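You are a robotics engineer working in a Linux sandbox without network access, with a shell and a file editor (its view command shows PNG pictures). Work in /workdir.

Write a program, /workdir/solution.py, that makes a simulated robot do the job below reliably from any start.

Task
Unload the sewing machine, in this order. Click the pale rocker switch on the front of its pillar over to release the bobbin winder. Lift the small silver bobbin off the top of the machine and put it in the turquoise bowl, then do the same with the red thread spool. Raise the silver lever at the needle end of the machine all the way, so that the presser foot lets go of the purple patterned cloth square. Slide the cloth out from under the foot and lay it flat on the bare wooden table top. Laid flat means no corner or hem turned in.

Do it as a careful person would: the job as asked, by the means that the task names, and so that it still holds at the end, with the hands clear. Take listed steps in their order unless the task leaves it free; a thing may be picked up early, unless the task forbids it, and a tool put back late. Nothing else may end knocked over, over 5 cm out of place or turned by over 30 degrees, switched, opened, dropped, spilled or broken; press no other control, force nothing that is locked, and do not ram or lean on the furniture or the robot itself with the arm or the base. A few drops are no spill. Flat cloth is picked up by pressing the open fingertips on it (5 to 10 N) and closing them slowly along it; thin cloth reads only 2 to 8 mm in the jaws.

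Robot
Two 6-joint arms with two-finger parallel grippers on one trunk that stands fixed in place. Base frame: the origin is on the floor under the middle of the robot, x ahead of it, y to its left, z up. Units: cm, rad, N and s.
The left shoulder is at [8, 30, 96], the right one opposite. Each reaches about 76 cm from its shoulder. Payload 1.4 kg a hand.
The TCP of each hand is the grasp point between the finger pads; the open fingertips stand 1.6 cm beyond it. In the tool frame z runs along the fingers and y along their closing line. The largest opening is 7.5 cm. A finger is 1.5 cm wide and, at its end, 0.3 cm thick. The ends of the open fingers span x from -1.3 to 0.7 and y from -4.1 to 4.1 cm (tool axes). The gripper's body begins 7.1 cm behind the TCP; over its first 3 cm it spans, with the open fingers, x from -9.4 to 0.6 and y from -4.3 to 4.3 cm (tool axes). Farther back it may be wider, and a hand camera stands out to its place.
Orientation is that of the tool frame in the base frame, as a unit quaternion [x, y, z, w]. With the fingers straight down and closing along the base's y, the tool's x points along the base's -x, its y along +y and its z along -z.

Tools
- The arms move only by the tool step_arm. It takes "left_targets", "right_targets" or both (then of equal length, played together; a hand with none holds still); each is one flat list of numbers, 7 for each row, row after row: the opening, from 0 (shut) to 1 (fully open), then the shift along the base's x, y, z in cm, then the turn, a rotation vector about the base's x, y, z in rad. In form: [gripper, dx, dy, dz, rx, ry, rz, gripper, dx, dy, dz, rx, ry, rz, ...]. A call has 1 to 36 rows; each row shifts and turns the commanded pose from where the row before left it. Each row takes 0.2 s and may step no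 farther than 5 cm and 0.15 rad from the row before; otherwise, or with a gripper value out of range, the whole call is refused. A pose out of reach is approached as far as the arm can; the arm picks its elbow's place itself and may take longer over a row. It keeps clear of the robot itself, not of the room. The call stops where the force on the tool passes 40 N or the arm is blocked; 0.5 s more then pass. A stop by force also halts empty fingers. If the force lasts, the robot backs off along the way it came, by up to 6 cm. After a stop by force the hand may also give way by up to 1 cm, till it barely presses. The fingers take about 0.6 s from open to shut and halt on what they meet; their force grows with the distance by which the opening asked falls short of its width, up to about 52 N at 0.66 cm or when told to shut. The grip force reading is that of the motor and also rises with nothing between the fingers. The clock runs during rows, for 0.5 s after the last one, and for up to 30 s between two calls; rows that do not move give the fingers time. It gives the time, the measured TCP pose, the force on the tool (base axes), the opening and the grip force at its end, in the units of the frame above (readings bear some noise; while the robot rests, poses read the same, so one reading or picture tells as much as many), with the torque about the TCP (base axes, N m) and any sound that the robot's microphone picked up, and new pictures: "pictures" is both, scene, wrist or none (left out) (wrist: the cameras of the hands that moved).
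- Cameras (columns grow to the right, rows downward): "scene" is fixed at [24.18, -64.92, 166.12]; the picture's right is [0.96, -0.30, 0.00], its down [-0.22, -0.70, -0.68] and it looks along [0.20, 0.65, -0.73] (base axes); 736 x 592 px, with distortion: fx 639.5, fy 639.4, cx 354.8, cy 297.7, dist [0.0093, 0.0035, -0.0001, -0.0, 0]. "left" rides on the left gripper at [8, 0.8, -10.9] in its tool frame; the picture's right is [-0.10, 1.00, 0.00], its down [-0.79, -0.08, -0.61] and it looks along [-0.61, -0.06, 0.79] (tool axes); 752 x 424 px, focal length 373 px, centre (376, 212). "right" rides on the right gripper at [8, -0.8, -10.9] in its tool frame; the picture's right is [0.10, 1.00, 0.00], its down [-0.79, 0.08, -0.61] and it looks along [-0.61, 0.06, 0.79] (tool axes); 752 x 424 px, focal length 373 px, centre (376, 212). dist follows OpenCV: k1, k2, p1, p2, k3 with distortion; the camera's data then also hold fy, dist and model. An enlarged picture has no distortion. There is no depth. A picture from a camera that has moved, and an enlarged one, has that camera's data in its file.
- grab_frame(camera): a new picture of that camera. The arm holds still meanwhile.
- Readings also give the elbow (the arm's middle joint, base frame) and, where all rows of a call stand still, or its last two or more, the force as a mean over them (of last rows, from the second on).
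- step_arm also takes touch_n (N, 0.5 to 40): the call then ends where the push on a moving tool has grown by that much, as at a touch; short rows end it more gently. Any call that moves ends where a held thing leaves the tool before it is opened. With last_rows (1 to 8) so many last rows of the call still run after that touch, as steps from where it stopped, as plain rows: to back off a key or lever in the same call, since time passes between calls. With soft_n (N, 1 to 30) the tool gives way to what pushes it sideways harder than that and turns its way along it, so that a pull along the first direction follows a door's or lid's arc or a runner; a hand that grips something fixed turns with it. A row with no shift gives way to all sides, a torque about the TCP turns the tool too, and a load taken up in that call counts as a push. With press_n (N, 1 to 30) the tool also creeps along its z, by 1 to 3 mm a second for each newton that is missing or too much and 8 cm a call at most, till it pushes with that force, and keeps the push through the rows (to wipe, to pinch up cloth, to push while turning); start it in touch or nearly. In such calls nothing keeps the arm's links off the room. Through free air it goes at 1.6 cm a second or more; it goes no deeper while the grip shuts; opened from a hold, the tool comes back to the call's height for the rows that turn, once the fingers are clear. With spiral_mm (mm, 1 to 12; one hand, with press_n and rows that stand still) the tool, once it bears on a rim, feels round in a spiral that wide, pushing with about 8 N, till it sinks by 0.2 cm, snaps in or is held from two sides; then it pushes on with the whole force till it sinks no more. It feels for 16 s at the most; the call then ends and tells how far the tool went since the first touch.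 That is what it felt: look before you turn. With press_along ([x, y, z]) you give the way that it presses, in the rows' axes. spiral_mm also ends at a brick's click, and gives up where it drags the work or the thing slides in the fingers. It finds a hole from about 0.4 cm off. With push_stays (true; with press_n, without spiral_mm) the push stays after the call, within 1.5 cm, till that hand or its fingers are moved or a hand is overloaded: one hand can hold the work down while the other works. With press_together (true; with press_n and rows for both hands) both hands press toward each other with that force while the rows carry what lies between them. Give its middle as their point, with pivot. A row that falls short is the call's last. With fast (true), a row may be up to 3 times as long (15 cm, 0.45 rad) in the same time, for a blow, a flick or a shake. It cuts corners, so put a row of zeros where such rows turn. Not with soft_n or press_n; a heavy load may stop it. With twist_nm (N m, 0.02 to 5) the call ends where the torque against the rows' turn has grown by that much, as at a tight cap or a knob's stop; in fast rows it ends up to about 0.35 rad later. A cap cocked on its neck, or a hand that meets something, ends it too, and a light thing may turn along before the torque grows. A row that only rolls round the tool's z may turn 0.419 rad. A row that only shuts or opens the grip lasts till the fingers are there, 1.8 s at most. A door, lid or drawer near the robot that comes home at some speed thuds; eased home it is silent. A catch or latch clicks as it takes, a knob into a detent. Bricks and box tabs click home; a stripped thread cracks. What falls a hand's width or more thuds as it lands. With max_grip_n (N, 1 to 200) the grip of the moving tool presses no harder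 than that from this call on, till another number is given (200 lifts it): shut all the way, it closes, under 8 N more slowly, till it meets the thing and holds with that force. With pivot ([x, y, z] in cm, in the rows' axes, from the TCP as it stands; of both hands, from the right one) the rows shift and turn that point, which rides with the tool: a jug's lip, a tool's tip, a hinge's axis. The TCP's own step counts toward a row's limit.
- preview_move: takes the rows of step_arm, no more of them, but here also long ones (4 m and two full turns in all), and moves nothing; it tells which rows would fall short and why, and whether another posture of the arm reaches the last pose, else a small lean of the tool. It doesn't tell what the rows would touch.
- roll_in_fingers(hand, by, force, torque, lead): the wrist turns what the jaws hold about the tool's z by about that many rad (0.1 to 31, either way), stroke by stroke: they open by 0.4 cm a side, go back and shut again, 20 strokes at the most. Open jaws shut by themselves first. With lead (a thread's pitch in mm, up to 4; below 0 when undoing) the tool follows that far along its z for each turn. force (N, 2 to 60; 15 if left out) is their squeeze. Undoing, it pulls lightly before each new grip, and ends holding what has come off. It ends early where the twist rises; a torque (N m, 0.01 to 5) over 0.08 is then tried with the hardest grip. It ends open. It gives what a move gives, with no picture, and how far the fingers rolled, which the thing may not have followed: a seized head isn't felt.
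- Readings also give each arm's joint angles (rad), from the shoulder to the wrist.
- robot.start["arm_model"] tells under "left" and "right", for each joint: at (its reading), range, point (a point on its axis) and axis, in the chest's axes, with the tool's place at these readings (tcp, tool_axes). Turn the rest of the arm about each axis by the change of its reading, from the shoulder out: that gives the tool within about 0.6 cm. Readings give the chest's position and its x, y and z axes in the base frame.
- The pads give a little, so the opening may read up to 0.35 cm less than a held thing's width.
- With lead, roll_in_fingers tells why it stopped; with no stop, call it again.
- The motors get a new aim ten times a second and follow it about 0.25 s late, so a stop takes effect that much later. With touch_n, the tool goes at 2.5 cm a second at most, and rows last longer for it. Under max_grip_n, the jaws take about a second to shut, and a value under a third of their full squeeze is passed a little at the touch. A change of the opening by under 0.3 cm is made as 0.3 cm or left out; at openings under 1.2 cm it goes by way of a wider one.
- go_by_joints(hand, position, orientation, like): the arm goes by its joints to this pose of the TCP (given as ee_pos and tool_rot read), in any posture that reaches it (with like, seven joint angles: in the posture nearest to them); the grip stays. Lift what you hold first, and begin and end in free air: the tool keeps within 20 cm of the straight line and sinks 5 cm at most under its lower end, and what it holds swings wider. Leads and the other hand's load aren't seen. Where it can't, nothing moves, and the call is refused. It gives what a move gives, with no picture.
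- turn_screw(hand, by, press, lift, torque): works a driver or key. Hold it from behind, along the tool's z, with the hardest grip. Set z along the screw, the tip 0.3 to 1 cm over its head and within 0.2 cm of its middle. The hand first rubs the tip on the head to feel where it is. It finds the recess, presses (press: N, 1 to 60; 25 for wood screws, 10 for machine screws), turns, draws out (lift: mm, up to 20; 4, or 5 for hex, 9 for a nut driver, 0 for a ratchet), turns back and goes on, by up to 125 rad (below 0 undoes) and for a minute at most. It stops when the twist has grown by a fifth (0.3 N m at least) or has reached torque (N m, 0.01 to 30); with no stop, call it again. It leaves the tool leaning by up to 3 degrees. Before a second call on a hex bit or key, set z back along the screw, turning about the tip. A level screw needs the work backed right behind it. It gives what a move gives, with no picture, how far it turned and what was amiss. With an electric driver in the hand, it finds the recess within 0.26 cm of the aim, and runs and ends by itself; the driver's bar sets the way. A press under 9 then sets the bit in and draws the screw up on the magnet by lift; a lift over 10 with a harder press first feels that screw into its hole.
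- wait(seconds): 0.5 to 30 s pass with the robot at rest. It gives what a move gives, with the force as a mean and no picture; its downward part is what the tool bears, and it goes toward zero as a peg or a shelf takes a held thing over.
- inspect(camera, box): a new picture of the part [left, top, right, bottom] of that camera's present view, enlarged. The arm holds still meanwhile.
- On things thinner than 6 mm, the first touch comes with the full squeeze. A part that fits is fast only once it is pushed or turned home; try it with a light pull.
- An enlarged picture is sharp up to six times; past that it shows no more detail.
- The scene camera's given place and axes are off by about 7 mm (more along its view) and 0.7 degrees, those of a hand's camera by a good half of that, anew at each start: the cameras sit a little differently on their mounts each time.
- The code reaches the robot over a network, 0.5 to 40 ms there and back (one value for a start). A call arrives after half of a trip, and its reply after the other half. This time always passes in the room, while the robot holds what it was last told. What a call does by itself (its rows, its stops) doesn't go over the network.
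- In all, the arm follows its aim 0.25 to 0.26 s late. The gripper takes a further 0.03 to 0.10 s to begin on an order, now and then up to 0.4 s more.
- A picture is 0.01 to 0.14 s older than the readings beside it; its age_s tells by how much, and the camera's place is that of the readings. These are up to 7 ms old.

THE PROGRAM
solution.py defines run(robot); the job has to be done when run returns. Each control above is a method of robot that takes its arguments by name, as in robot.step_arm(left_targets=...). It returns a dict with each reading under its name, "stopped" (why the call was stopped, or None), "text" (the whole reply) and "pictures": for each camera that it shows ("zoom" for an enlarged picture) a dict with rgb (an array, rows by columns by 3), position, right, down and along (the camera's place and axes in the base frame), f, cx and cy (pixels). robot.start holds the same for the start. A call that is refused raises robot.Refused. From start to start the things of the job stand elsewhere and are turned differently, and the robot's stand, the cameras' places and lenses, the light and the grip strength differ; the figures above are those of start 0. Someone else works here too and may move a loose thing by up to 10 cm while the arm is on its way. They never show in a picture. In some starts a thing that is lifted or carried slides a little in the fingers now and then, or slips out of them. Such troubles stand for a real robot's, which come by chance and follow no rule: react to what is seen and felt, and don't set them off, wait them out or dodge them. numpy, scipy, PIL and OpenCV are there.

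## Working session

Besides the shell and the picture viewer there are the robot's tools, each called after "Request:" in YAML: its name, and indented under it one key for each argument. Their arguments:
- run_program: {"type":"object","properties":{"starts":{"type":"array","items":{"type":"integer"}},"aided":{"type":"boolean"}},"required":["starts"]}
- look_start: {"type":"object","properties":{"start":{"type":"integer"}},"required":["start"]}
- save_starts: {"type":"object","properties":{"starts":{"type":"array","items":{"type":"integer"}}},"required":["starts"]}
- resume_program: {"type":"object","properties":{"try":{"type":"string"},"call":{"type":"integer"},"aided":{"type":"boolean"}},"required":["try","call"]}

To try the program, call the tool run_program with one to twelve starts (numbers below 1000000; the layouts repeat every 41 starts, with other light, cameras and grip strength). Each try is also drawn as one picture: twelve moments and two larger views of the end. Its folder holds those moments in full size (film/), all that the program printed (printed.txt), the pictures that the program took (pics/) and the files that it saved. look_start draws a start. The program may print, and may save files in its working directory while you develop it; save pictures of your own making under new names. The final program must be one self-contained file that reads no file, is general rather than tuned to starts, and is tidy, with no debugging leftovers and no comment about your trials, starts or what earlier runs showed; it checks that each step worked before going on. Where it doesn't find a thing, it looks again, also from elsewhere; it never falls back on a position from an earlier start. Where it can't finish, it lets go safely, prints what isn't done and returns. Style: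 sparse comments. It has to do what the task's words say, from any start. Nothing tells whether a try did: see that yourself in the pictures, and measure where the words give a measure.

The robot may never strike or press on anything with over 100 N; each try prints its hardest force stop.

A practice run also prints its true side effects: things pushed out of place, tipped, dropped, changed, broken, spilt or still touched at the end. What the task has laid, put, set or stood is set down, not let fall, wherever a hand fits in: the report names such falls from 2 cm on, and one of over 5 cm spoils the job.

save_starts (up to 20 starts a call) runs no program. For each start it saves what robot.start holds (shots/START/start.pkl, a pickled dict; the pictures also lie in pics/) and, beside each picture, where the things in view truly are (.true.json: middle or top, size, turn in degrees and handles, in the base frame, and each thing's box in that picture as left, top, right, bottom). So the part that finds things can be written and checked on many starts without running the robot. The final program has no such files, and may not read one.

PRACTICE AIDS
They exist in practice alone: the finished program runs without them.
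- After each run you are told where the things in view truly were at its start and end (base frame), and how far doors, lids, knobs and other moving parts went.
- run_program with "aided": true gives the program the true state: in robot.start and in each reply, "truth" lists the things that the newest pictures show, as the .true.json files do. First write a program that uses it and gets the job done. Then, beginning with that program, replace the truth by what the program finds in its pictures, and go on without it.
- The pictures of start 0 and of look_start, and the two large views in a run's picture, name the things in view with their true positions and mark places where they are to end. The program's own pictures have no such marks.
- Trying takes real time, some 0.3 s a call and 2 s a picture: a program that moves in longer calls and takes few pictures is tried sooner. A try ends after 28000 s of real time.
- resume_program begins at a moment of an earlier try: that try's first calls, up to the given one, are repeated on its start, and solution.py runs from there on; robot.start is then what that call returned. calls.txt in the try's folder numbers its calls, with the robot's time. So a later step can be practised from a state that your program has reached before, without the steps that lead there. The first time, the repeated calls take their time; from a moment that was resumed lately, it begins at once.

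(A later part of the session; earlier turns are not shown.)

Request:
run_program:
  starts: [250001,999983,555557,7781]
  aided: true

```text
start 250001: the program ran to its end; ended at 199 s after 140 calls; force stops 0; side effects: none; picture: runs/072_start250001/film.png
truly, at the start (base frame, cm): bobbin winder clutch middle [62.8, -15.0, 95.0], turned to 16.0 degrees (shut 0.0, open 16.0); bobbin middle [66.8, -13.1, 101.2], turned -135.0 degrees; turquoise bowl middle [49.9, -24.5, 78.5], turned -140.0 degrees; red thread spool middle [61.5, -7.8, 102.4], turned -135.0 degrees; presser foot lever middle [46.3, 9.1, 90.3], turned to 50.0 degrees (shut 0.0, open 50.0); unsewn pot holder middle [48.2, 3.2, 81.8], its own corners [[38.8, 3.6, 81.9], [47.7, -5.6, 81.8], [57.2, 2.8, 81.8], [48.4, 12.0, 81.8]], 100% lying open; mending table top [33.2, 21.9, 76.0], turned -45.0 degrees; iron heat dial middle [37.8, 35.7, 83.9], turned to 0.0 degrees (shut 0.0, open 270.0); iron middle [36.8, 36.8, 83.6], turned -45.0 degrees; blue thread spool middle [63.6, -35.4, 78.2], turned -135.0 degrees; stitch length knob middle [62.4, -15.4, 89.0], turned to 0.0 degrees (shut 0.0, open 180.0); presser foot middle [49.2, 5.4, 83.7], slid to 1.2 (shut 0.0, open 1.2); iron cord middle [25.3, 59.9, 80.9]; thread tension knob middle [45.7, 2.6, 94.5], turned to 0.0 degrees (shut 0.0, open 240.0); sewing machine middle [58.0, -4.2, 88.7], turned -45.0 degrees; sewing machine flywheel middle [70.4, -16.6, 96.5], turned to -0.0 degrees (shut 0.0, open 360.0)
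truly, at the end (base frame, cm): bobbin winder clutch middle [62.8, -15.0, 95.1], turned to 0.0 degrees (shut 0.0, open 16.0); bobbin middle [52.0, -24.3, 77.4], turned -82.0 degrees; turquoise bowl middle [50.2, -24.6, 78.5], turned -140.0 degrees; red thread spool middle [50.1, -25.1, 78.9], turned -131.0 degrees; presser foot lever middle [45.8, 9.7, 92.0], turned to 0.0 degrees (shut 0.0, open 50.0); unsewn pot holder middle [30.9, 15.0, 76.4], its own corners [[23.1, 20.1, 77.1], [25.9, 8.2, 76.3], [38.4, 10.0, 76.3], [35.1, 22.2, 76.3]], 100% lying open; mending table top [33.2, 21.9, 76.0], turned -45.0 degrees; iron heat dial middle [37.8, 35.7, 83.9], turned to 0.0 degrees (shut 0.0, open 270.0); iron middle [36.8, 36.8, 83.6], turned -45.0 degrees; iron cord middle [25.3, 59.9, 80.9]; thread tension knob middle [45.7, 2.6, 94.5], turned to 0.0 degrees (shut 0.0, open 240.0); presser foot middle [49.2, 5.4, 84.9], slid to 0.0 (shut 0.0, open 1.2)
truly, parts that move: bobbin winder clutch turns from 0 (shut) to 16 (open) degrees: 16 at the start, -0 to 16 on the way, 0 at the end; presser foot lever turns from 0 (shut) to 50 (open) degrees: 50 at the start, -0 to 50 on the way, 0 at the end; iron heat dial turns from 0 (shut) to 270 (open) degrees: 0 at the start, 0 to 0 on the way, 0 at the end; stitch length knob turns from 0 (shut) to 180 (open) degrees: 0 at the start, 0 to 0 on the way, 0 at the end; presser foot slides from 0 (shut) to 12 (open) mm: 12 at the start, 0 to 12 on the way, 0 at the end; thread tension knob turns from 0 (shut) to 240 (open) degrees: 0 at the start, 0 to 0 on the way, 0 at the end; sewing machine flywheel turns from 0 (shut) to 360 (open) degrees: -0 at the start, -0 to -0 on the way, -0 at the end; thread drawer slides from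 0 (shut) to 328 (open) mm: 0 at the start, 0 to 0 on the way, 0 at the end

start 999983: the program ran to its end; ended at 191 s after 135 calls; force stops 0; side effects: none; picture: runs/072_start999983/film.png
truly, at the start (base frame, cm): bobbin winder clutch middle [76.9, -22.1, 95.0], turned to 16.0 degrees (shut 0.0, open 16.0); bobbin middle [81.0, -20.2, 101.2], turned -135.0 degrees; turquoise bowl middle [65.3, -34.6, 78.5], turned 52.0 degrees; red thread spool middle [75.7, -14.8, 102.4], turned -135.0 degrees; presser foot lever middle [60.4, 2.1, 90.3], turned to 50.0 degrees (shut 0.0, open 50.0); unsewn pot holder middle [62.3, -3.8, 81.8], its own corners [[52.9, -3.5, 81.9], [61.8, -12.7, 81.8], [71.4, -4.3, 81.8], [62.5, 5.0, 81.8]], 100% lying open; mending table top [47.4, 14.8, 76.0], turned -45.0 degrees; iron heat dial middle [52.0, 28.6, 83.9], turned to 0.0 degrees (shut 0.0, open 270.0); iron middle [50.9, 29.7, 83.6], turned -45.0 degrees; iron cord middle [39.4, 52.8, 80.9]; iron plug middle [41.6, 60.0, 99.0], turned -45.0 degrees; thread tension knob middle [59.9, -4.5, 94.5], turned to 0.0 degrees (shut 0.0, open 240.0); creased tea towel middle [8.7, 40.8, 77.5], its own corners [[-13.3, 44.4, 77.5], [10.4, 20.7, 77.5], [28.8, 36.6, 77.5], [5.0, 60.4, 77.5]], 100% lying open; table ironing board middle [8.5, 41.0, 76.7], turned -45.0 degrees; presser foot middle [63.4, -1.7, 83.7], slid to 1.2 (shut 0.0, open 1.2); stitch length knob middle [76.5, -22.5, 89.0], turned to 0.0 degrees (shut 0.0, open 180.0)
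truly, at the end (base frame, cm): bobbin winder clutch middle [76.9, -22.1, 95.1], turned to 0.0 degrees (shut 0.0, open 16.0); bobbin middle [67.3, -34.6, 77.4], turned -90.0 degrees; turquoise bowl middle [65.4, -34.6, 78.5], turned 52.0 degrees; red thread spool middle [65.2, -34.9, 78.9], turned -140.0 degrees; presser foot lever middle [59.9, 2.6, 92.0], turned to 0.0 degrees (shut 0.0, open 50.0); unsewn pot holder middle [44.7, 9.1, 76.4], its own corners [[36.8, 13.2, 76.6], [40.4, 1.5, 76.3], [52.4, 4.7, 76.3], [48.9, 16.7, 76.3]], 100% lying open; mending table top [47.4, 14.8, 76.0], turned -45.0 degrees; iron plug middle [41.6, 60.0, 99.0], turned -45.0 degrees; creased tea towel middle [8.7, 40.8, 77.5], its own corners [[-13.3, 44.4, 77.5], [10.4, 20.7, 77.5], [28.8, 36.6, 77.5], [5.0, 60.4, 77.5]], 100% lying open; iron cord middle [39.4, 52.8, 80.9]; iron heat dial middle [52.0, 28.6, 83.9], turned to 0.0 degrees (shut 0.0, open 270.0); table ironing board middle [8.5, 41.0, 76.7], turned -45.0 degrees; iron middle [50.9, 29.7, 83.6], turned -45.0 degrees
truly, parts that move: bobbin winder clutch turns from 0 (shut) to 16 (open) degrees: 16 at the start, -0 to 16 on the way, 0 at the end; presser foot lever turns from 0 (shut) to 50 (open) degrees: 50 at the start, -0 to 50 on the way, 0 at the end; iron heat dial turns from 0 (shut) to 270 (open) degrees: 0 at the start, 0 to 0 on the way, 0 at the end; thread tension knob turns from 0 (shut) to 240 (open) degrees: 0 at the start, 0 to 0 on the way, 0 at the end; presser foot slides from 0 (shut) to 12 (open) mm: 12 at the start, 0 to 12 on the way, 0 at the end; stitch length knob turns from 0 (shut) to 180 (open) degrees: 0 at the start, 0 to 0 on the way, 0 at the end; sewing machine flywheel turns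 from 0 (shut) to 360 (open) degrees: -0 at the start, -0 to -0 on the way, 0 at the end; sewing machine crank turns from 0 (shut) to 360 (open) degrees: -0 at the start, -0 to -0 on the way, 0 at the end

start 555557: the program ran to its end; ended at 181 s after 132 calls; force stops 0; side effects: none; picture: runs/072_start555557/film.png
truly, at the start (base frame, cm): bobbin winder clutch middle [69.9, -15.0, 95.0], turned to 16.0 degrees (shut 0.0, open 16.0); bobbin middle [73.9, -13.1, 101.2], turned -135.0 degrees; turquoise bowl middle [59.3, -26.2, 78.5], turned -69.0 degrees; red thread spool middle [68.6, -7.8, 102.4], turned -135.0 degrees; presser foot lever middle [53.4, 9.1, 90.3], turned to 50.0 degrees (shut 0.0, open 50.0); unsewn pot holder middle [55.2, 3.2, 81.8], its own corners [[45.9, 3.6, 81.9], [54.7, -5.6, 81.8], [64.3, 2.8, 81.8], [55.5, 12.0, 81.8]], 100% lying open; mending table top [40.3, 21.9, 76.0], turned -45.0 degrees; iron heat dial middle [44.9, 35.7, 83.9], turned to 0.0 degrees (shut 0.0, open 270.0); iron middle [43.8, 36.8, 83.6], turned -45.0 degrees; presser foot middle [56.3, 5.4, 83.7], slid to 1.2 (shut 0.0, open 1.2); thread tension knob middle [52.8, 2.6, 94.5], turned to 0.0 degrees (shut 0.0, open 240.0); iron cord middle [32.4, 59.9, 80.9]; blue thread spool middle [70.7, -35.4, 78.2], turned -135.0 degrees; stitch length knob middle [69.4, -15.4, 89.0], turned to 0.0 degrees (shut 0.0, open 180.0); sewing machine middle [65.1, -4.2, 88.7], turned -45.0 degrees; thread drawer middle [69.6, -23.8, 62.8], slid to 0.0 (shut 0.0, open 32.8)
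truly, at the end (base frame, cm): bobbin winder clutch middle [69.9, -15.0, 95.1], turned to 0.0 degrees (shut 0.0, open 16.0); turquoise bowl middle [59.3, -26.2, 78.5], turned -68.0 degrees; red thread spool middle [59.1, -26.2, 78.9], turned -143.0 degrees; presser foot lever middle [52.8, 9.7, 92.0], turned to 0.0 degrees (shut 0.0, open 50.0); unsewn pot holder middle [37.4, 17.1, 76.4], its own corners [[29.5, 21.6, 76.5], [32.8, 9.8, 76.3], [45.0, 12.4, 76.3], [41.7, 24.6, 76.3]], 100% lying open; mending table top [40.3, 21.9, 76.0], turned -45.0 degrees; iron heat dial middle [44.9, 35.7, 83.9], turned to 0.0 degrees (shut 0.0, open 270.0); iron middle [43.8, 36.8, 83.6], turned -45.0 degrees; iron plug middle [34.5, 67.0, 99.0], turned -45.0 degrees; iron cord middle [32.4, 59.9, 80.9]; creased tea towel middle [1.6, 47.9, 77.5], its own corners [[-20.4, 51.4, 77.5], [3.3, 27.7, 77.5], [21.7, 43.7, 77.5], [-2.0, 67.4, 77.5]], 100% lying open; table ironing board middle [1.4, 48.1, 76.7], turned -45.0 degrees; thread tension knob middle [52.8, 2.6, 94.5], turned to 0.0 degrees (shut 0.0, open 240.0)
truly, parts that move: bobbin winder clutch turns from 0 (shut) to 16 (open) degrees: 16 at the start, -0 to 16 on the way, 0 at the end; presser foot lever turns from 0 (shut) to 50 (open) degrees: 50 at the start, -0 to 50 on the way, 0 at the end; iron heat dial turns from 0 (shut) to 270 (open) degrees: 0 at the start, 0 to 0 on the way, 0 at the end; presser foot slides from 0 (shut) to 12 (open) mm: 12 at the start, -0 to 12 on the way, 0 at the end; thread tension knob turns from 0 (shut) to 240 (open) degrees: 0 at the start, 0 to 0 on the way, 0 at the end; stitch length knob turns from 0 (shut) to 180 (open) degrees: 0 at the start, 0 to 0 on the way, 0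 at the end; thread drawer slides from 0 (shut) to 328 (open) mm: 0 at the start, 0 to 0 on the way, 0 at the end; sewing machine flywheel turns from 0 (shut) to 360 (open) degrees: -0 at the start, -0 to -0 on the way, 0 at the end

start 7781: the program ran to its end; ended at 181 s after 133 calls; force stops 0; side effects: none; picture: runs/072_start7781/film.png
truly, at the start (base frame, cm): bobbin winder clutch middle [62.8, -15.0, 95.0], turned to 16.0 degrees (shut 0.0, open 16.0); bobbin middle [66.8, -13.1, 101.2], turned -135.0 degrees; turquoise bowl middle [50.8, -25.9, 78.5], turned 99.0 degrees; red thread spool middle [61.5, -7.8, 102.4], turned -135.0 degrees; presser foot lever middle [46.3, 9.1, 90.3], turned to 50.0 degrees (shut 0.0, open 50.0); unsewn pot holder middle [48.2, 3.2, 81.8], its own corners [[38.8, 3.6, 81.9], [47.7, -5.6, 81.8], [57.2, 2.8, 81.8], [48.4, 12.0, 81.8]], 100% lying open; mending table top [33.2, 21.9, 76.0], turned -45.0 degrees; iron heat dial middle [37.8, 35.7, 83.9], turned to 0.0 degrees (shut 0.0, open 270.0); iron middle [36.8, 36.8, 83.6], turned -45.0 degrees; blue thread spool middle [63.6, -35.4, 78.2], turned -135.0 degrees; stitch length knob middle [62.4, -15.4, 89.0], turned to 0.0 degrees (shut 0.0, open 180.0); iron cord middle [25.3, 59.9, 80.9]; presser foot middle [49.2, 5.4, 83.7], slid to 1.2 (shut 0.0, open 1.2); thread tension knob middle [45.7, 2.6, 94.5], turned to 0.0 degrees (shut 0.0, open 240.0); sewing machine middle [58.0, -4.2, 88.7], turned -45.0 degrees; sewing machine flywheel middle [70.4, -16.6, 96.5], turned to -0.0 degrees (shut 0.0, open 360.0)
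truly, at the end (base frame, cm): bobbin winder clutch middle [62.8, -15.0, 95.1], turned to 0.0 degrees (shut 0.0, open 16.0); bobbin middle [52.7, -25.8, 77.4], turned -85.0 degrees; turquoise bowl middle [50.8, -25.9, 78.5], turned 100.0 degrees; red thread spool middle [50.5, -26.4, 78.9], turned -128.0 degrees; presser foot lever middle [45.8, 9.7, 92.0], turned to 0.0 degrees (shut 0.0, open 50.0); unsewn pot holder middle [30.5, 14.6, 76.4], its own corners [[23.3, 20.5, 77.2], [24.9, 8.4, 76.3], [37.5, 8.9, 76.3], [35.4, 21.4, 76.3]], 100% lying open; mending table top [33.2, 21.9, 76.0], turned -45.0 degrees; iron heat dial middle [37.8, 35.7, 83.9], turned to 0.0 degrees (shut 0.0, open 270.0); iron middle [36.8, 36.8, 83.6], turned -45.0 degrees; iron cord middle [25.3, 59.9, 80.9]; thread tension knob middle [45.7, 2.6, 94.5], turned to 0.0 degrees (shut 0.0, open 240.0); presser foot middle [49.2, 5.4, 84.9], slid to 0.0 (shut 0.0, open 1.2)
truly, parts that move: bobbin winder clutch turns from 0 (shut) to 16 (open) degrees: 16 at the start, -0 to 16 on the way, 0 at the end; presser foot lever turns from 0 (shut) to 50 (open) degrees: 50 at the start, -0 to 50 on the way, 0 at the end; iron heat dial turns from 0 (shut) to 270 (open) degrees: 0 at the start, 0 to 0 on the way, 0 at the end; stitch length knob turns from 0 (shut) to 180 (open) degrees: 0 at the start, 0 to 0 on the way, 0 at the end; presser foot slides from 0 (shut) to 12 (open) mm: 12 at the start, -0 to 12 on the way, 0 at the end; thread tension knob turns from 0 (shut) to 240 (open) degrees: 0 at the start, 0 to 0 on the way, 0 at the end; sewing machine flywheel turns from 0 (shut) to 360 (open) degrees: -0 at the start, -0 to -0 on the way, 0 at the end; thread drawer slides from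 0 (shut) to 328 (open) mm: 0 at the start, 0 to 0 on the way, 0 at the end
```

```bash
cd /workdir && sed -n '/STATE 6 /,$p' runs/072_start250001/dev.txt | cut -c1-230 | tail -52; echo; echo =====; sed -n '/STATE pinched/,$p' runs/072_start555557/dev.txt | cut -c1-230 | head -16
```

```text
  mount v39 q 0.73 [-0.58 -0.37  0.46] [ 0.04 -0.03  0.09]
  chose 0.39 [-45  65]
t148.1 l 12 d [  3.84 -27.61  -4.1 ] 12  -> [-27.35 -12.66  25.65] pitch 65 w 7.5 g 0.0 F [-3.83  0.94 -1.9 ] 
      err [ 0.12  0.06 -0.01] dq [  1.8  13.  -14.7  11.2   7.8   4.2] lag [ 3.  6. -7.  4.  3.  4.] [1.08 1.25 1.07]
t149.2 l 3 d [0. 0. 0.] 0  -> [-27.34 -12.65  25.65] pitch 65 w 7.5 g 0.1 F [-3.13  1.23 -2.2 ] 
t151.2 l 3 d [0. 0. 0.] 0  -> [-27.12 -12.66  25.63] pitch 65 w 2.52 g 0.0 F [-2.41  0.39 -2.5 ] 
  mount v41 q 0.71 [-0.54 -0.41  0.47] [ 0.15 -0.11 -0.19]
t153.2 l 3 d [0. 0. 0.] 0  -> [-27.11 -12.65  25.65] pitch 65 w 7.46 g 0.0 F [-2.53 -0.88 -1.9 ] 
  look v42 q 0.94 moved [ 0.03  2.19 -0.41] joints [-0.4  0.5  0.4  0.9  1.8 -0.2] at [-27.08 -10.46  25.24]
  WHOLE True
  CLOTH [[-6.7, -8.3, 6.2], [-5.7, 3.6, 6.2], [-18.3, 4.5, 6.2], [-19.1, -8.3, 6.1]] sides [12.46 12.02 12.63 12.8 ] spot [-15.41  -5.38   6.2 ]
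  TRUTH unsewn pot holder [-12.16  -1.7    5.8 ] {'lies_open': 1.0, 'top_z': 82.2} [[-19.1, -8.1, 5.9], [-6.3, -8.3, 5.8], [-5.5, 4.4, 5.8], [-18.2, 4.7, 5.8]]
  chose 0.16 [-50  25]
  chose 0.16 [-75  85]
t156.4 l 12 d [  9.37  -4.8  -14.85] 41  -> [-17.45  -7.19  10.23] pitch 25 w 3.95 g 0.1 F [-3.46 -0.12  0.3 ] 
      err [-0.11  0.01  0.  ] dq [ 0.7 -3.2  6.5 -2.7  2.8  4.6] lag [-3.  6. -1. -7. -1.  0.] [1.07 1.23 1.07]
  look v45 q 0.89 moved [ 0.6  -0.5  -0.28] joints [ 0.   0.4 -0.3  2.2  2.   1.1] at [-16.85  -7.7    9.95]
t157.9 l 4 d [ 1.82  0.58 -1.5 ] 1  -> [-15.94  -5.98   8.4 ] pitch 25 w 3.95 g 0.0 F [-3.17 -0.54  2.  ] 
      err [-0.23 -0.03 -0.01] dq [ 2.9 -5.6  3.6 10.6  5.8  7.2] lag [-1.  4. -4.  4.  3.  3.] [1.07 1.23 1.07]
  look v46 q 0.80 moved [ 0.05 -0.03 -0.02] joints [ 0.   0.3 -0.3  2.3  2.1  1.1] at [-15.91  -6.     8.38]
t159.3 l 3 d [-0.52  0.28 -1.39] 1  -> [-15.95  -6.09   7.41] pitch 25 w 3.95 g 0.1 F [-1.43  0.83  1.6 ] 
      err [-0.22  0.08 -0.02] dq [-0.8 -6.3  1.  16.9  3.4  4.9] lag [ 3.  3.  8. 10.  7.  9.] [1.07 1.23 1.07]
t161.0 l 6 d [-2.96  2.55 -5.01] 13  -> [-16.33  -6.21   6.62] pitch 26 w 3.95 g 0.0 F [ 2.58 -2.08  7.7 ] 
t166.3 l 14 d [0. 0. 0.] 0 {'max_grip_n': 200} -> [-16.42  -6.15   6.63] pitch 26 w 0.42 g 45.4 F [0.57 0.01 7.2 ] 
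t168.0 l 6 d [ 3.05 -2.65  4.9 ] 13  -> [-16.21  -6.     7.08] pitch 25 w 0.4 g 45.3 F [-2.11 -0.6   2.1 ] 
=== STATE pinched time 142.2 168.0
t170.6 l 10 d [-4.99  4.56  1.12] 10  -> [-22.72  -6.28   8.13] pitch 33 w 0.4 g 45.2 F [ 3.2  -1.02 -2.7 ] 
      err [-0.45 -0.1  -0.33] dq [ 0.8 -3.7 13.8  0.9 -3.7  3.7] lag [ -3. -12.  21.   8.  -7.   8.] [1.07 1.23 1.07]
t172.7 l 8 d [-2.63  2.78 -2.53] 26  -> [-26.73  -6.37   5.89] pitch 57 w 0.4 g 44.1 F [-0.9  -1.22 -0.1 ] 
      err [-0.72  0.02 -0.48] dq [ -3.3  -2.4  19.3  -1.1  -3.8 -12.3] lag [ -7.   5.  12.   6.  -7. -17.] [1.07 1.23 1.07]
t174.8 l 8 d [-2.88  2.75 -2.16] 19  -> [-30.72  -6.6    4.06] pitch 75 w 0.4 g 43.8 F [-1.05 -0.51  0.6 ] 
      err [-0.82  0.08 -0.66] dq [ -2.9  10.3  16.4  -2.2   3.7 -21.7] lag [ -6.  17.   9.   5.   0. -26.] [1.07 1.23 1.07]
t177.2 l 9 d [-4.24  3.56 -1.4 ] 10  -> [-35.62  -6.92   2.83] pitch 84 w 0.4 g 43.9 F [ 0.16 -1.27  1.8 ] 
      err [-0.86  0.06 -0.48] dq [ -0.6   7.3  18.   -2.6   9.6 -20.6] lag [ -4.  13.  25.   4.   6. -25.] [1.07 1.23 1.07]
t178.9 l 6 d [-0.61  0.5  -0.65] 2  -> [-36.    -6.91   2.47] pitch 84 w 0.4 g 43.6 F [ 1.79 -1.6   3.3 ] 
t187.6 l 14 d [0. 0. 0.] 0 {'max_grip_n': 200} -> [-36.99  -7.1    2.09] pitch 87 w 6.49 g 0.1 F [-0.35 -0.08  0.7 ] 
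t189.3 l 6 d [ 0.63 -0.51  0.6 ] 2  -> [-36.75  -7.09   2.23] pitch 86 w 6.49 g 0.0 F [ 0.   -0.28 -1.9 ] 
t190.5 l 3 d [0. 0. 0.] 0  -> [-36.75  -7.09   2.23] pitch 86 w 6.49 g 0.1 F [ 0.   0.  -1.7] 
t193.8 l 14 d [ 1.39 -5.86 15.68] 54  -> [-31.12  -9.93  17.98] pitch 65 w 6.49 g 0.0 F [-2.08  1.74 -2.1 ] 
      err [-1.88 -0.07 -0.98] dq [-25.8 -32.   61.4   0.1 -49.8 -36.4] lag [-4. -6.  8.  7. -3. -4.] [0.98 1.23 0.99]
RETRY
  chose 0.07 [-45  85]
t196.0 l 8 d [-8.14  7.22  8.84] 28  -> [-41.89 -10.75  26.64] pitch 85 w 7.5 g 0.2 F [ 0.79 -0.91 -1.2 ] 
      err [-0.49  0.05 -0.09] dq [-10.1 -15.3  14.2   4.2  -6.7 -15.5] lag [-3. -4.  7.  7. -3. -4.] [1.06 1.58 0.99]
  look v47 q 0.93 moved [-0.13  0.16  0.08] joints [ 0.1  0.4 -0.5  2.5  2.3  1.3] at [-42.07 -10.53  26.76]
  WHOLE True
  CLOTH [[-31.8, -13.9, 0.7], [-24.1, -3.7, 0.7], [-34.9, 2.3, 0.7], [-41.7, -7.5, 0.7]] sides [11.81 12.71 12.32 11.92] spot [-37.28  -6.75   0.7 ]
  TRUTH unsewn pot holder [-32.74  -5.59   0.4 ] {'lies_open': 1.0, 'top_z': 77.3} [[-41.9, -7.5, 1.1], [-31.5, -13.9, 0.3], [-23.9, -3.8, 0.3], [-34.9, 2.5, 0.3]]
  FLAT 11.806902748693096 0.9024101477263821 1.1039061287979723
t198.6 l 9 d [ 7.53 17.22  3.24] 21  -> [-49.38   6.06  30.29] pitch 69 w 7.5 g 0.0 F [ 0.44 -1.41 -2.4 ] 
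      err [-0.05 -0.11 -0.57] dq [18.8  0.8 23.2 -7.8 19.7 17.6] lag [ 4.  6.  7. -7.  3.  4.] [1.06 1.62 0.99]
=== STATE 7 time 142.2 198.6

=====
=== STATE pinched time 132.5 155.7
t158.2 l 10 d [-5.32  4.79  1.2 ] 6  -> [-22.26  -6.23   7.92] pitch 30 w 0.39 g 36.7 F [ 2.68 -1.3  -2.3 ] 
      err [-0.59 -0.15 -0.15] dq [  1.9 -12.3  25.4  -9.4  -2.2  -3.9] lag [ -1. -19.  32.  -2.  -6.  -8.] [0.95 0.86 0.92]
t160.4 l 8 d [-3.36  3.19 -2.4 ] 16  -> [-26.98  -6.28   5.61] pitch 43 w 0.39 g 36.2 F [ 3.39 -0.59 -1.8 ] 
      err [-0.54 -0.21 -0.18] dq [ -3.2 -12.4  24.2  -9.1 -17.4 -12.3] lag [ -6. -18.  31.  -2. -21. -17.] [0.95 0.86 0.92]
t162.5 l 8 d [-3.26  2.96 -2.05] 12  -> [-31.61  -6.45   3.51] pitch 53 w 0.39 g 35.9 F [-1.91  0.23 -0.9 ] 
      err [-0.36 -0.25 -0.05] dq [ -0.1 -11.8  20.3 -10.3 -11.8 -11.3] lag [ -3. -17.  27.  -3. -15. -16.] [0.95 0.86 0.92]
t164.6 l 8 d [-3.93  3.4  -1.1 ] 6  -> [-36.58  -6.76   2.66] pitch 58 w 0.35 g 35.6 F [ 4.1  -0.04 -2.  ] 
      err [-0.59 -0.29 -0.22] dq [ -7.  -10.4  26.5 -13.1 -23.6 -21.6] lag [-10. -15.  33.  -6. -27. -26.] [0.95 0.86 0.92]
t166.3 l 6 d [-2.41  1.17 -1.62] 6  -> [-38.2   -7.29   1.89] pitch 61 w 0.35 g 36.3 F [ 1.63 -0.08  3.5 ] 
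t170.0 l 14 d [0. 0. 0.] 0 {'max_grip_n': 200} -> [-38.43  -7.41   1.78] pitch 62 w 6.44 g 0.1 F [0.71 0.28 1.7 ] 
t171.8 l 6 d [ 2.48 -1.18  1.44] 6  -> [-37.06  -6.94   2.37] pitch 59 w 6.47 g 0.2 F [-1.7  -0.27  0.4 ] 
t172.9 l 3 d [0. 0. 0.] 0  -> [-37.06  -6.93   2.37] pitch 59 w 6.47 g 0.1 F [-2.47  0.23  0.4 ] 
t176.0 l 13 d [ 1.54 -5.58 14.78] 52  -> [-31.87  -9.43  17.52] pitch 67 w 6.47 g 0.1 F [-4.59  0.68 -1.6 ] 
      err [-1.13 -0.57 -0.52] dq [ -0.6 -44.6  70.6 -32.  -26.9 -22.9] lag [ 3. -5.  6. -7. -3. -4.] [0.94 0.67 0.84]
RETRY
```

```bash
cd /workdir && sed -n '/STATE 4 /,/STATE 5 /p' runs/072_start999983/dev.txt | cut -c1-200 | head -50; python3 - <<'E'
import cv2,numpy as np
ims=[]
for n in '072 075 080 083 089 094 102 116 118'.split():
    im=cv2.imread(f'/workdir/runs/071_start999983/pics/{n}_right.png')[::-1,::-1]
    im=np.ascontiguousarray((255*(im/255.)**0.7).astype(np.uint8)[40:400,130:630]); cv2.putText(im,n,(4,18),0,0.6,(0,255,255),2); ims.append(im)
cv2.imwrite('/workdir/view/a.png',np.concatenate([np.concatenate(ims[i:i+3],1) for i in (0,3,6)]))
E
```

```text
=== STATE 4 time 66.9 2.8
  chose 0.26 [-20   5   0]
t70.8 r 15 d [ 6.85 16.93 17.03] 61  -> [ 2.47 -7.01 28.4 ] pitch 5 w 5.53 g 0.0 F [-3.45 -4.74 -1.3 ] 
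      err [0.1  0.33 0.1 ] dq [  3.   11.1 -18.7   4.9   5.    1.4] lag [ 3. 12. -8.  7.  3.  4.] [0.83 1.33 1.23]
  look v22 q 0.68 moved [ 0.05 -0.    0.05] joints [0.2 0.1 0.5 1.2 0.8 3.7] at [ 2.52 -6.99 28.49]
t72.5 r 5 d [ 3.86  1.87 -0.58] 0  -> [ 3.87 -2.88 28.23] pitch 5 w 5.53 g 0.0 F [-2.53 -6.09 -0.7 ] 
      err [ 0.06 -0.06 -0.09] dq [ -2.3   0.7   7.  -12.4  -4.6  -0.2] lag [ 0. 16. -2. -5. -1.  4.] [0.83 1.33 1.22]
  look v23 q 0.70 moved [ 0.03 -0.03 -0.03] joints [0.2 0.2 0.5 1.2 0.8 3.7] at [ 3.89 -2.9  28.2 ]
t74.2 r 5 d [ 2.68  1.29 -0.55] 0  -> [ 4.98 -0.13 27.68] pitch 5 w 5.53 g 0.0 F [-4.72 -6.44 -0.2 ] 
      err [-0.03 -0.    0.01] dq [ -0.7  -1.3   8.3 -13.5  -4.    1.8] lag [ 2. 15. -0. -7. -1.  4.] [0.83 1.33 1.22]
  look v24 q 0.69 moved [-0.03 -0.09 -0.05] joints [0.2 0.2 0.4 1.2 0.7 3.7] at [ 4.95 -0.21 27.63]
t75.5 r 3 d [-0.34 -0.07 -0.78] 2  -> [ 4.85 -0.35 26.84] pitch 7 w 5.53 g 0.1 F [ 0.14 -1.41  0.2 ] 
      err [0.02 0.05 0.1 ] dq [ -0.7  -0.7   5.5 -13.8  -5.7  -6.5] lag [ 2.  5.  9. -7. -2. -4.] [0.83 1.33 1.29]
  look v25 q 0.71 moved [-0.   -0.05 -0.04] joints [0.2 0.2 0.4 1.2 0.7 3.7] at [ 4.85 -0.39 26.81]
t78.2 r 3 d [0. 0. 0.] 0 {'max_grip_n': 25} -> [ 4.8  -0.36 26.81] pitch 7 w 2.87 g 21.7 F [0.28 0.   0.1 ] 
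=== STATE gripped6 time 78.2 2.8
t80.0 r 6 d [0.22 0.05 2.94] 5  -> [ 4.83 -0.26 27.29] pitch 7 w 2.87 g 22.2 F [-3.39 -3.97 -2.4 ] 
t81.7 r 6 d [0.01 0.01 2.99] 5 {'press_n': 4.0, 'press_along': [0.0, 0.0, 1.0]} -> [ 5.07  0.06 32.44] pitch 1 w 2.87 g 21.7 F [-5.  -8.  -2.6] 
  TRUTH red thread spool [ 5.23  0.42 32.1 ] {'tilt': 3} 
t83.5 r 6 d [-10.23  -5.73  -2.27] 9  -> [  1.57 -11.12  31.06] pitch 9 w 2.87 g 21.7 F [ 0.49  2.05 -1.2 ] 
      err [ 0.39  0.12 -1.06] dq [-5.7 22.7 -3.2 -5.2 -7.6  1.7] lag [-3.  9.  6.  2. -3. -3.] [0.9  0.98 1.28]
  chose 0.24 [-48.4  60. ]
t86.7 r 13 d [ -2.71 -14.41 -19.81] 58  -> [  9.43 -23.52  12.69] pitch 59 w 2.87 g 22.3 F [-2.75 -1.92  0.1 ] 
      err [ 0.12  0.14 -1.59] dq [  0.4  43.2 -24.6   4.    1.8  10. ] lag [-3. 10. -9.  7.  3.  4.] [0.9  1.27 1.39]
t87.8 r 3 d [ 0.18  0.1  -1.73] 2  -> [  9.34 -23.51  10.79] pitch 60 w 2.87 g 21.6 F [-6.07 -4.4  -0.8 ] 
      err [0.22 0.14 0.31] dq [ -1.    4.  -18.1   8.1  -1.5  -1.4] lag [ -3.  12. -10.   7.  -3.   3.] [0.9  1.28 1.39]
  look v27 q 0.80 moved [-0.13  0.09  0.14] joints [0.2 0.2 0.4 1.2 0.7 3.7] at [  9.2  -23.33  10.98]
  bowl [ 11.9  -21.42   0.  ]
  turquoise 0.9447197670260052
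t89.7 r 6 d [ 3.19 -0.6  -3.46] 0  -> [ 12.17 -21.3    7.79] pitch 60 w 2.87 g 22.6 F [-7.84 -5.32 -0.3 ] 
      err [-0.27 -0.12 -0.19] dq [ 1.  -8.9 22.9 -6.8 -2.1 -3.3] lag [-2.  4. 10.  0. -3. -4.] [0.9  1.27 1.39]
  look v28 q 0.75 moved [-0.04 -0.   -0.04] joints [0.2 0.2 0.4 1.2 0.7 3.7] at [ 12.15 -21.3    7.74]
  bowl [ 11.8  -21.51   0.  ]
  turquoise 0.9524278399819952
t91.7 r 6 d [-0.8   0.29 -5.07] 1  -> [ 11.69 -21.45   3.56] pitch 59 w 2.87 g 22.4 F [5.22 4.54 4.3 ] 
      err [-0.2  -0.32 -0.46] dq [-2.2 -2.5 19.9 -6.7 -0.4  1.2] lag [ -1.  11.  30. -14.  -2.  -3.] [0.9  1.27 1.39]
  look v29 q 0.65 moved [ 0.1  -0.02 -0.05] joints [0.2 0.2 0.3 1.3 0.7 3.7] at [ 11.81 -21.47   3.51]
  bowl None
  turquoise 0.8183558959743499
t93.1 r 3 d [0. 0. 0.] 0  -> [ 11.41 -21.77   2.63] pitch 60 w 4.06 g 0.1 F [ 0.5  -0.07  1.4 ] 
t95.1 r 7 d [-1.83 -0.09 10.35] 2  -> [ 10.24 -23.2   11.77] pitch 59 w 4.06 g 0.0 F [5.29 5.6  0.9 ] 
      err [-0.68 -0.3  -0.67] dq [  2.9 -23.6  66.3 -32.1  -2.9   0.5] lag [ -0. -13.  10.  -7.  -3.  -3.] [0.9  1.59 1.39]
  TRUTH red thread spool [ 11.81 -21.57   2.9 ] {'tilt': 55} 
  TRUTH turquoise bowl [ 11.74 -21.21   2.5 ] {'tilt': 0} 
  look v31 q 0.79 moved [-0.1   0.07 -0.05] joints [0.2 0.2 0.3 1.4 0.7 3.7] at [ 10.14 -23.13  11.73]
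  bowl after [ 11.83 -21.4    0.  ]
  CONTENTS (np.float64(0.680137997966501), np.float64(16.94001206826717))
  turquoise 0.7985877836429698
=== STATE 5 time 95.1 2.8
```

View /workdir/view/a.png

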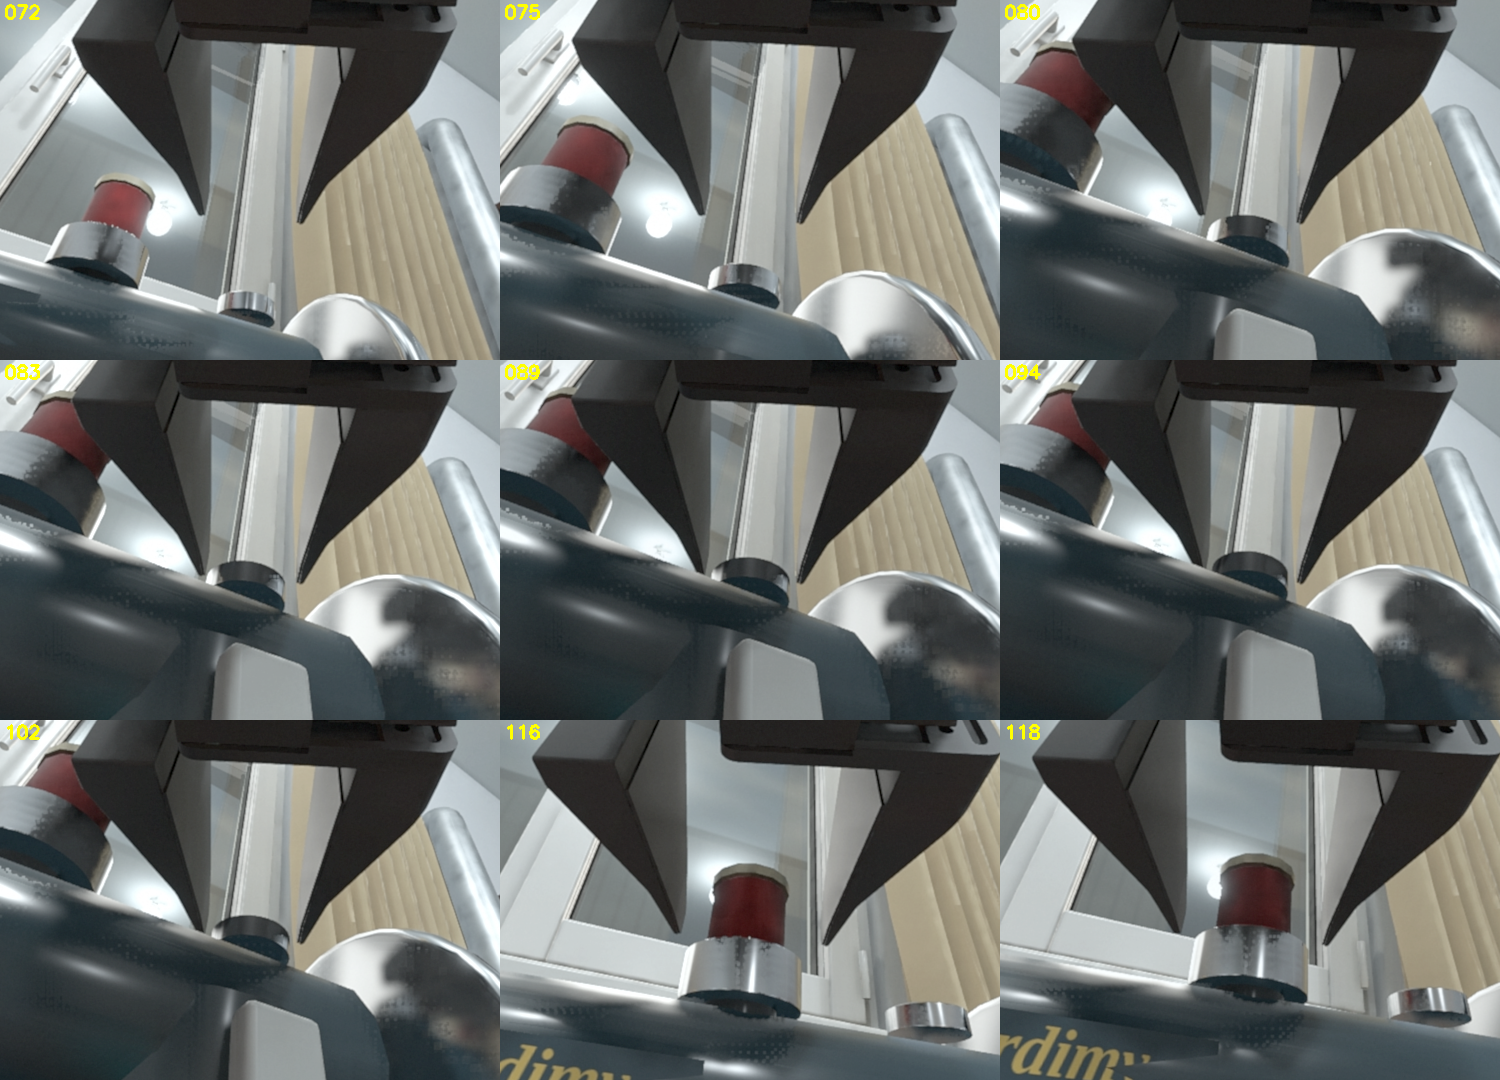

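```bash
cd /workdir && sed -n '/^class View/,/^class Edges/p' src/a_vision.py; sed -n '/^def find_bowl/,/^def find_cloth/p' src/a_vision.py; cat dev/lib.py; ls dev | tr '\n' ' '
```

```text
class View:
    """A picture, with the camera's pose as given (base frame) and as fitted (frame)."""

    def __init__(self, picture):
        rgb = picture['rgb']
        self.f, self.centre = float(picture['f']), np.array([picture['cx'], picture['cy']]) - 0.5
        if picture.get('dist') is not None:
            ideal = np.array([[self.f, 0, self.centre[0]], [0, self.f, self.centre[1]], [0, 0, 1]])
            real = ideal.copy()
            real[1, 1] = picture.get('fy', self.f)
            rgb = cv2.undistort(rgb, real, np.array(picture['dist'], float), None, ideal)
        axes = np.c_[picture['right'], picture['down'], picture['along']]
        self.given = pose(turn(rotvec(axes)), picture['position'])
        self.frame = self.given
        self.rgb = cv2.GaussianBlur(rgb.astype(np.float32), (0, 0), 0.8)
        self.size = np.array(rgb.shape[1::-1])
        self.free = np.ones(rgb.shape[:2], np.uint8)
        self.raw = rgb  #DEV

    def project(self, points, frame=None):
        frame = self.frame if frame is None else frame
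        local = (np.asarray(points, float) - frame[:3, 3]) @ frame[:3, :3]
        return self.centre + self.f * local[..., :2] / np.maximum(local[..., 2:], 1e-3)

    def rays(self, pixels):
        flat = (np.atleast_2d(pixels) - self.centre) / self.f
        return np.c_[flat, np.ones(len(flat))] @ self.frame[:3, :3].T

    def on_level(self, pixels, height):
        rays, eye = self.rays(pixels), self.frame[:3, 3]
        return eye + rays * (height - eye[2]) / np.minimum(rays[:, 2:], -1e-3)

    def onto(self, pixels, height, solid):
        """Where the pixels' rays meet the solid, or else that level."""
        eye = self.frame[:3, 3]
        rays = self.on_level(pixels, height) - eye
        return eye + rays * np.minimum(solid.hit(eye, rays), 1)[:, None]

    def pick(self, image, pixels):
        index = np.clip(pixels, 0, self.size - 1).round().astype(int)
        return image[index[..., 1], index[..., 0]]

    def usable(self, pixels, margin=3):
        inside = ((pixels > margin) & (pixels < self.size - 1 - margin)).all(-1)
        return inside & (self.pick(self.free, pixels) > 0)

    def shows_all_round(self, points):
        return self.usable(self.project(points)[:, None] + [[3, 3], [3, -3], [-3, 3], [-3, -3]], 0).all()

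    def cover(self, solids, frame=None, grow=4):
        mask = np.zeros_like(self.free)
        for points in solids:
            pixels = np.clip(self.project(points, frame), -5000, 5000).astype(np.int32)
            cv2.fillConvexPoly(mask, cv2.convexHull(pixels), 1)
        return cv2.dilate(mask, np.ones((2 * grow + 1,) * 2, np.uint8)) > 0

    def purple(self):
        tone = colours(self.rgb)
        return tone[..., 2] + tone[..., 1] / 2

    def turquoise(self, strength=0.6):
        return colours(self.rgb)[..., 2] < -strength

    def blobs(self, mask, join=3, least=20):
        mask = cv2.morphologyEx((mask & (self.free > 0)).astype(np.uint8), cv2.MORPH_CLOSE,
                                cv2.getStructuringElement(cv2.MORPH_ELLIPSE, (join, join)))
        count, labels, stats, _ = cv2.connectedComponentsWithStats(mask)
        order = sorted(range(1, count), key=lambda i: -stats[i, 4])[:12]
        return [np.argwhere(labels == i)[:, ::-1].astype(float) for i in order if stats[i, 4] >= least]


class Edges:
def find_bowl(view, machine):
    """The middle of the bowl's foot, or None."""
    for pixels in view.blobs(view.turquoise(), 5, 150)[:3]:
        points = view.on_level(pixels, 0.7 * BOWL_HEIGHT)
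        place = np.r_[np.median(points[:, :2], 0), 0]
        if norm(place) > 60 or not 1.2 < points[:, :2].std(0).max() < 8:
            continue
        parts = bowl_shape(place)
        frame, support, _ = fit([(view, parts)], view.frame, spread([2, 2, 0.2], 0.2), place, machine)
        seen = len(Edges(view, frame, parts, machine)) * 5 / view.f * norm(place - frame[:3, 3])
        inside = view.pick(view.cover([parts[0].points], frame), pixels).mean()
        if support > 0.35 and seen > 12 and inside > 0.9:
            return apply(view.frame @ inv(frame), place) * [1, 1, 0]
    return None


def shows_bowl(view, place):
    """Whether the picture is turquoise where a bowl at that place would be."""
    pixels = view.turquoise(0.15)[view.cover([bowl_shape(place)[0].points], grow=0) & (view.free > 0)]
    dlog('  turquoise', pixels.mean() if len(pixels) else None)  #DEV
    return len(pixels) > 200 and pixels.mean() > 0.55


def bowl_contents(view, place):
    """Of what lies in the bowl: how much darker its darkest spot is, and the area in cm2 that is red or cream."""
    inside = view.cover([lathe(place, Z, [(BOWL_HEIGHT, BOWL_RADIUS - 0.9)])], grow=0) & (view.free > 0)
    per_cm, light = view.f / norm(place - view.frame[:3, 3]), view.rgb[..., 1:].mean(-1)
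    usual, tone = cv2.medianBlur(light.astype(np.uint8), int(2.4 * per_cm) | 1), colours(view.rgb)[inside]
    warm = (tone[:, 2] > -0.05) & (tone[:, 1] < -0.1)
    return np.log((usual + 6.0) / (light + 6))[inside].max(initial=0), warm.sum() / per_cm ** 2


def find_fallen(view, earlier, height, hidden):
    """The strength and place of the most marked change since an earlier picture from nearly there."""
    base = Part('plain', box([-20.5, -10, 0], [20.5, 10, BED_TOP + height]))
    pixels = np.argwhere(np.ones_like(view.free))[:, ::-1]
    points = view.onto(pixels, height, base).reshape(*view.free.shape, 3)
    there = earlier.project(points).astype(np.float32)
    seen = (view.free > 0) & ~view.cover(hidden) & earlier.usable(there) & ~earlier.pick(earlier.cover(hidden), there)
    seen &= ((points[..., :2] > TABLE_LOW[:2] - 1) & (points[..., :2] < [TABLE_HIGH[0] + 1, 10])).all(-1)
    weight, reach = seen.astype(np.float32), np.ones((7, 7))

    def detail(rgb):
        log, share = np.log(rgb + 12), cv2.GaussianBlur(weight, (0, 0), 22)[..., None] + 1e-3
        return log - cv2.GaussianBlur(log * weight[..., None], (0, 0), 22) / share
    now, then = detail(view.rgb), detail(cv2.remap(earlier.rgb, there, None, cv2.INTER_LINEAR))
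    change = np.maximum(now - cv2.dilate(then, reach), cv2.erode(then, reach) - now).max(-1).clip(0) * weight
    strength = cv2.GaussianBlur(change, (0, 0), 5)
    middle = points.reshape(-1, 3)[strength.argmax()]
    near = (norm(points - middle, axis=-1) < 1.5 + 2 * height) & (strength >= 0.3 * strength.max())
    return strength.max(), np.r_[points[near].mean(0)[:2], BED_TOP * (middle[2] > BED_TOP)]


def find_cloth(view):
import sys,glob,time; sys.path.insert(0,'/workdir/dev')
from common import *
exec(''.join(l for f in sorted(glob.glob('/workdir/src/[a-y]_*.py')) for l in open(f) if not (l.rstrip().endswith('#DEV') and ('dlog' in l or 'dev_' in l))))
np.set_printoptions(precision=2,suppress=True,linewidth=200)
def rv(run,n):
    d=pickle.load(open(sorted(glob.glob(f'/workdir/runs/{run}*'),key=len)[0]+f'/v{n:03d}.pkl','rb'))
    g=d['given']; rgb=cv2.imdecode(d['png'],1)
    v=View(dict(rgb=rgb,f=d['f'],cx=d['centre'][0]+.5,cy=d['centre'][1]+.5,right=g[:3,0],down=g[:3,1],along=g[:3,2],position=g[:3,3]))
    v.frame=d['frame']; v.free=np.unpackbits(d['free'])[:v.free.size].reshape(v.free.shape); v.name=d['name']; return v
def draw(v,parts,frame=None,z=1,crop=None,name='',others=()):
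    im=cv2.resize(gam(v.raw,0.75),None,fx=z,fy=z,interpolation=cv2.INTER_CUBIC)
    if len(parts):
        E=Edges(v,v.frame if frame is None else frame,parts,others,4)
        if len(E):
            m,s=E.match(3)
            for p,a,b in zip(E.pixels,m,s): cv2.circle(im,tuple(((p+.5)*z-.5).round().astype(int)),1,(0,255,0) if abs(a)<1.5 and b>0.3 else (255,0,255),-1)
    if v.size[0]==752: im=im[::-1,::-1]
    if crop: im=im[int(crop[1]*z):int(crop[3]*z),int(crop[0]*z):int(crop[2]*z)]
    return label(im,name)
def unpack(d):
    g = d['given']
    v = View(dict(rgb=cv2.imdecode(d['jpg'], 1), f=d['f'], cx=d['centre'][0] + .5, cy=d['centre'][1] + .5, right=g[:3, 0], down=g[:3, 1], along=g[:3, 2], position=g[:3, 3]))
    v.frame, v.free = d['frame'], np.unpackbits(d['free'])[:v.free.size].reshape(v.free.shape)
    return v
def state(run,name):
    s=pickle.load(open(f'/workdir/runs/{run}/state_{name}.pkl','rb')); s['before']=[unpack(d) for d in s['before']]; return s
F.pkl ba.pkl ba.py cl.sh clear.py cloths.pkl common.py ends.py final_a.py final_b.py final_c.py fing0.py head0.py id1.py id2.py id3.py id4.py id5.py joint.py kin.py lib.py looks.pkl looks.py model0.py pin.py reach.py rec.sh res.sh sheet.py sm.sh snaps.sh sum.py t1.py t10.py t11.py t12.py t13.py t14.py t15.py t16.py t17.py t18.py t19.py t2.py t20.py t21.py t22.py t23.py t24.py t25.py t26.py t27.py t28.py t29.py t3.py t30.py t31.py t32.py t33.py t3b.py t3c.py t4.py t40.py t41.py t42.py t43.py t44.py t45.py t46.py t47.py t48.py t49.py t5.py t50.py t51.py t6.py t7.py t8.py t9.py v0.py var.sh x0.py x1.py x10.py x11.py x12.py x13.py x14.py x15.py x16.py x17.py x18.py x2.py x20.py x21.py x3.py x4.py x5.py x6.py x7.py x8.py x9.py xv.py zs.py 
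```

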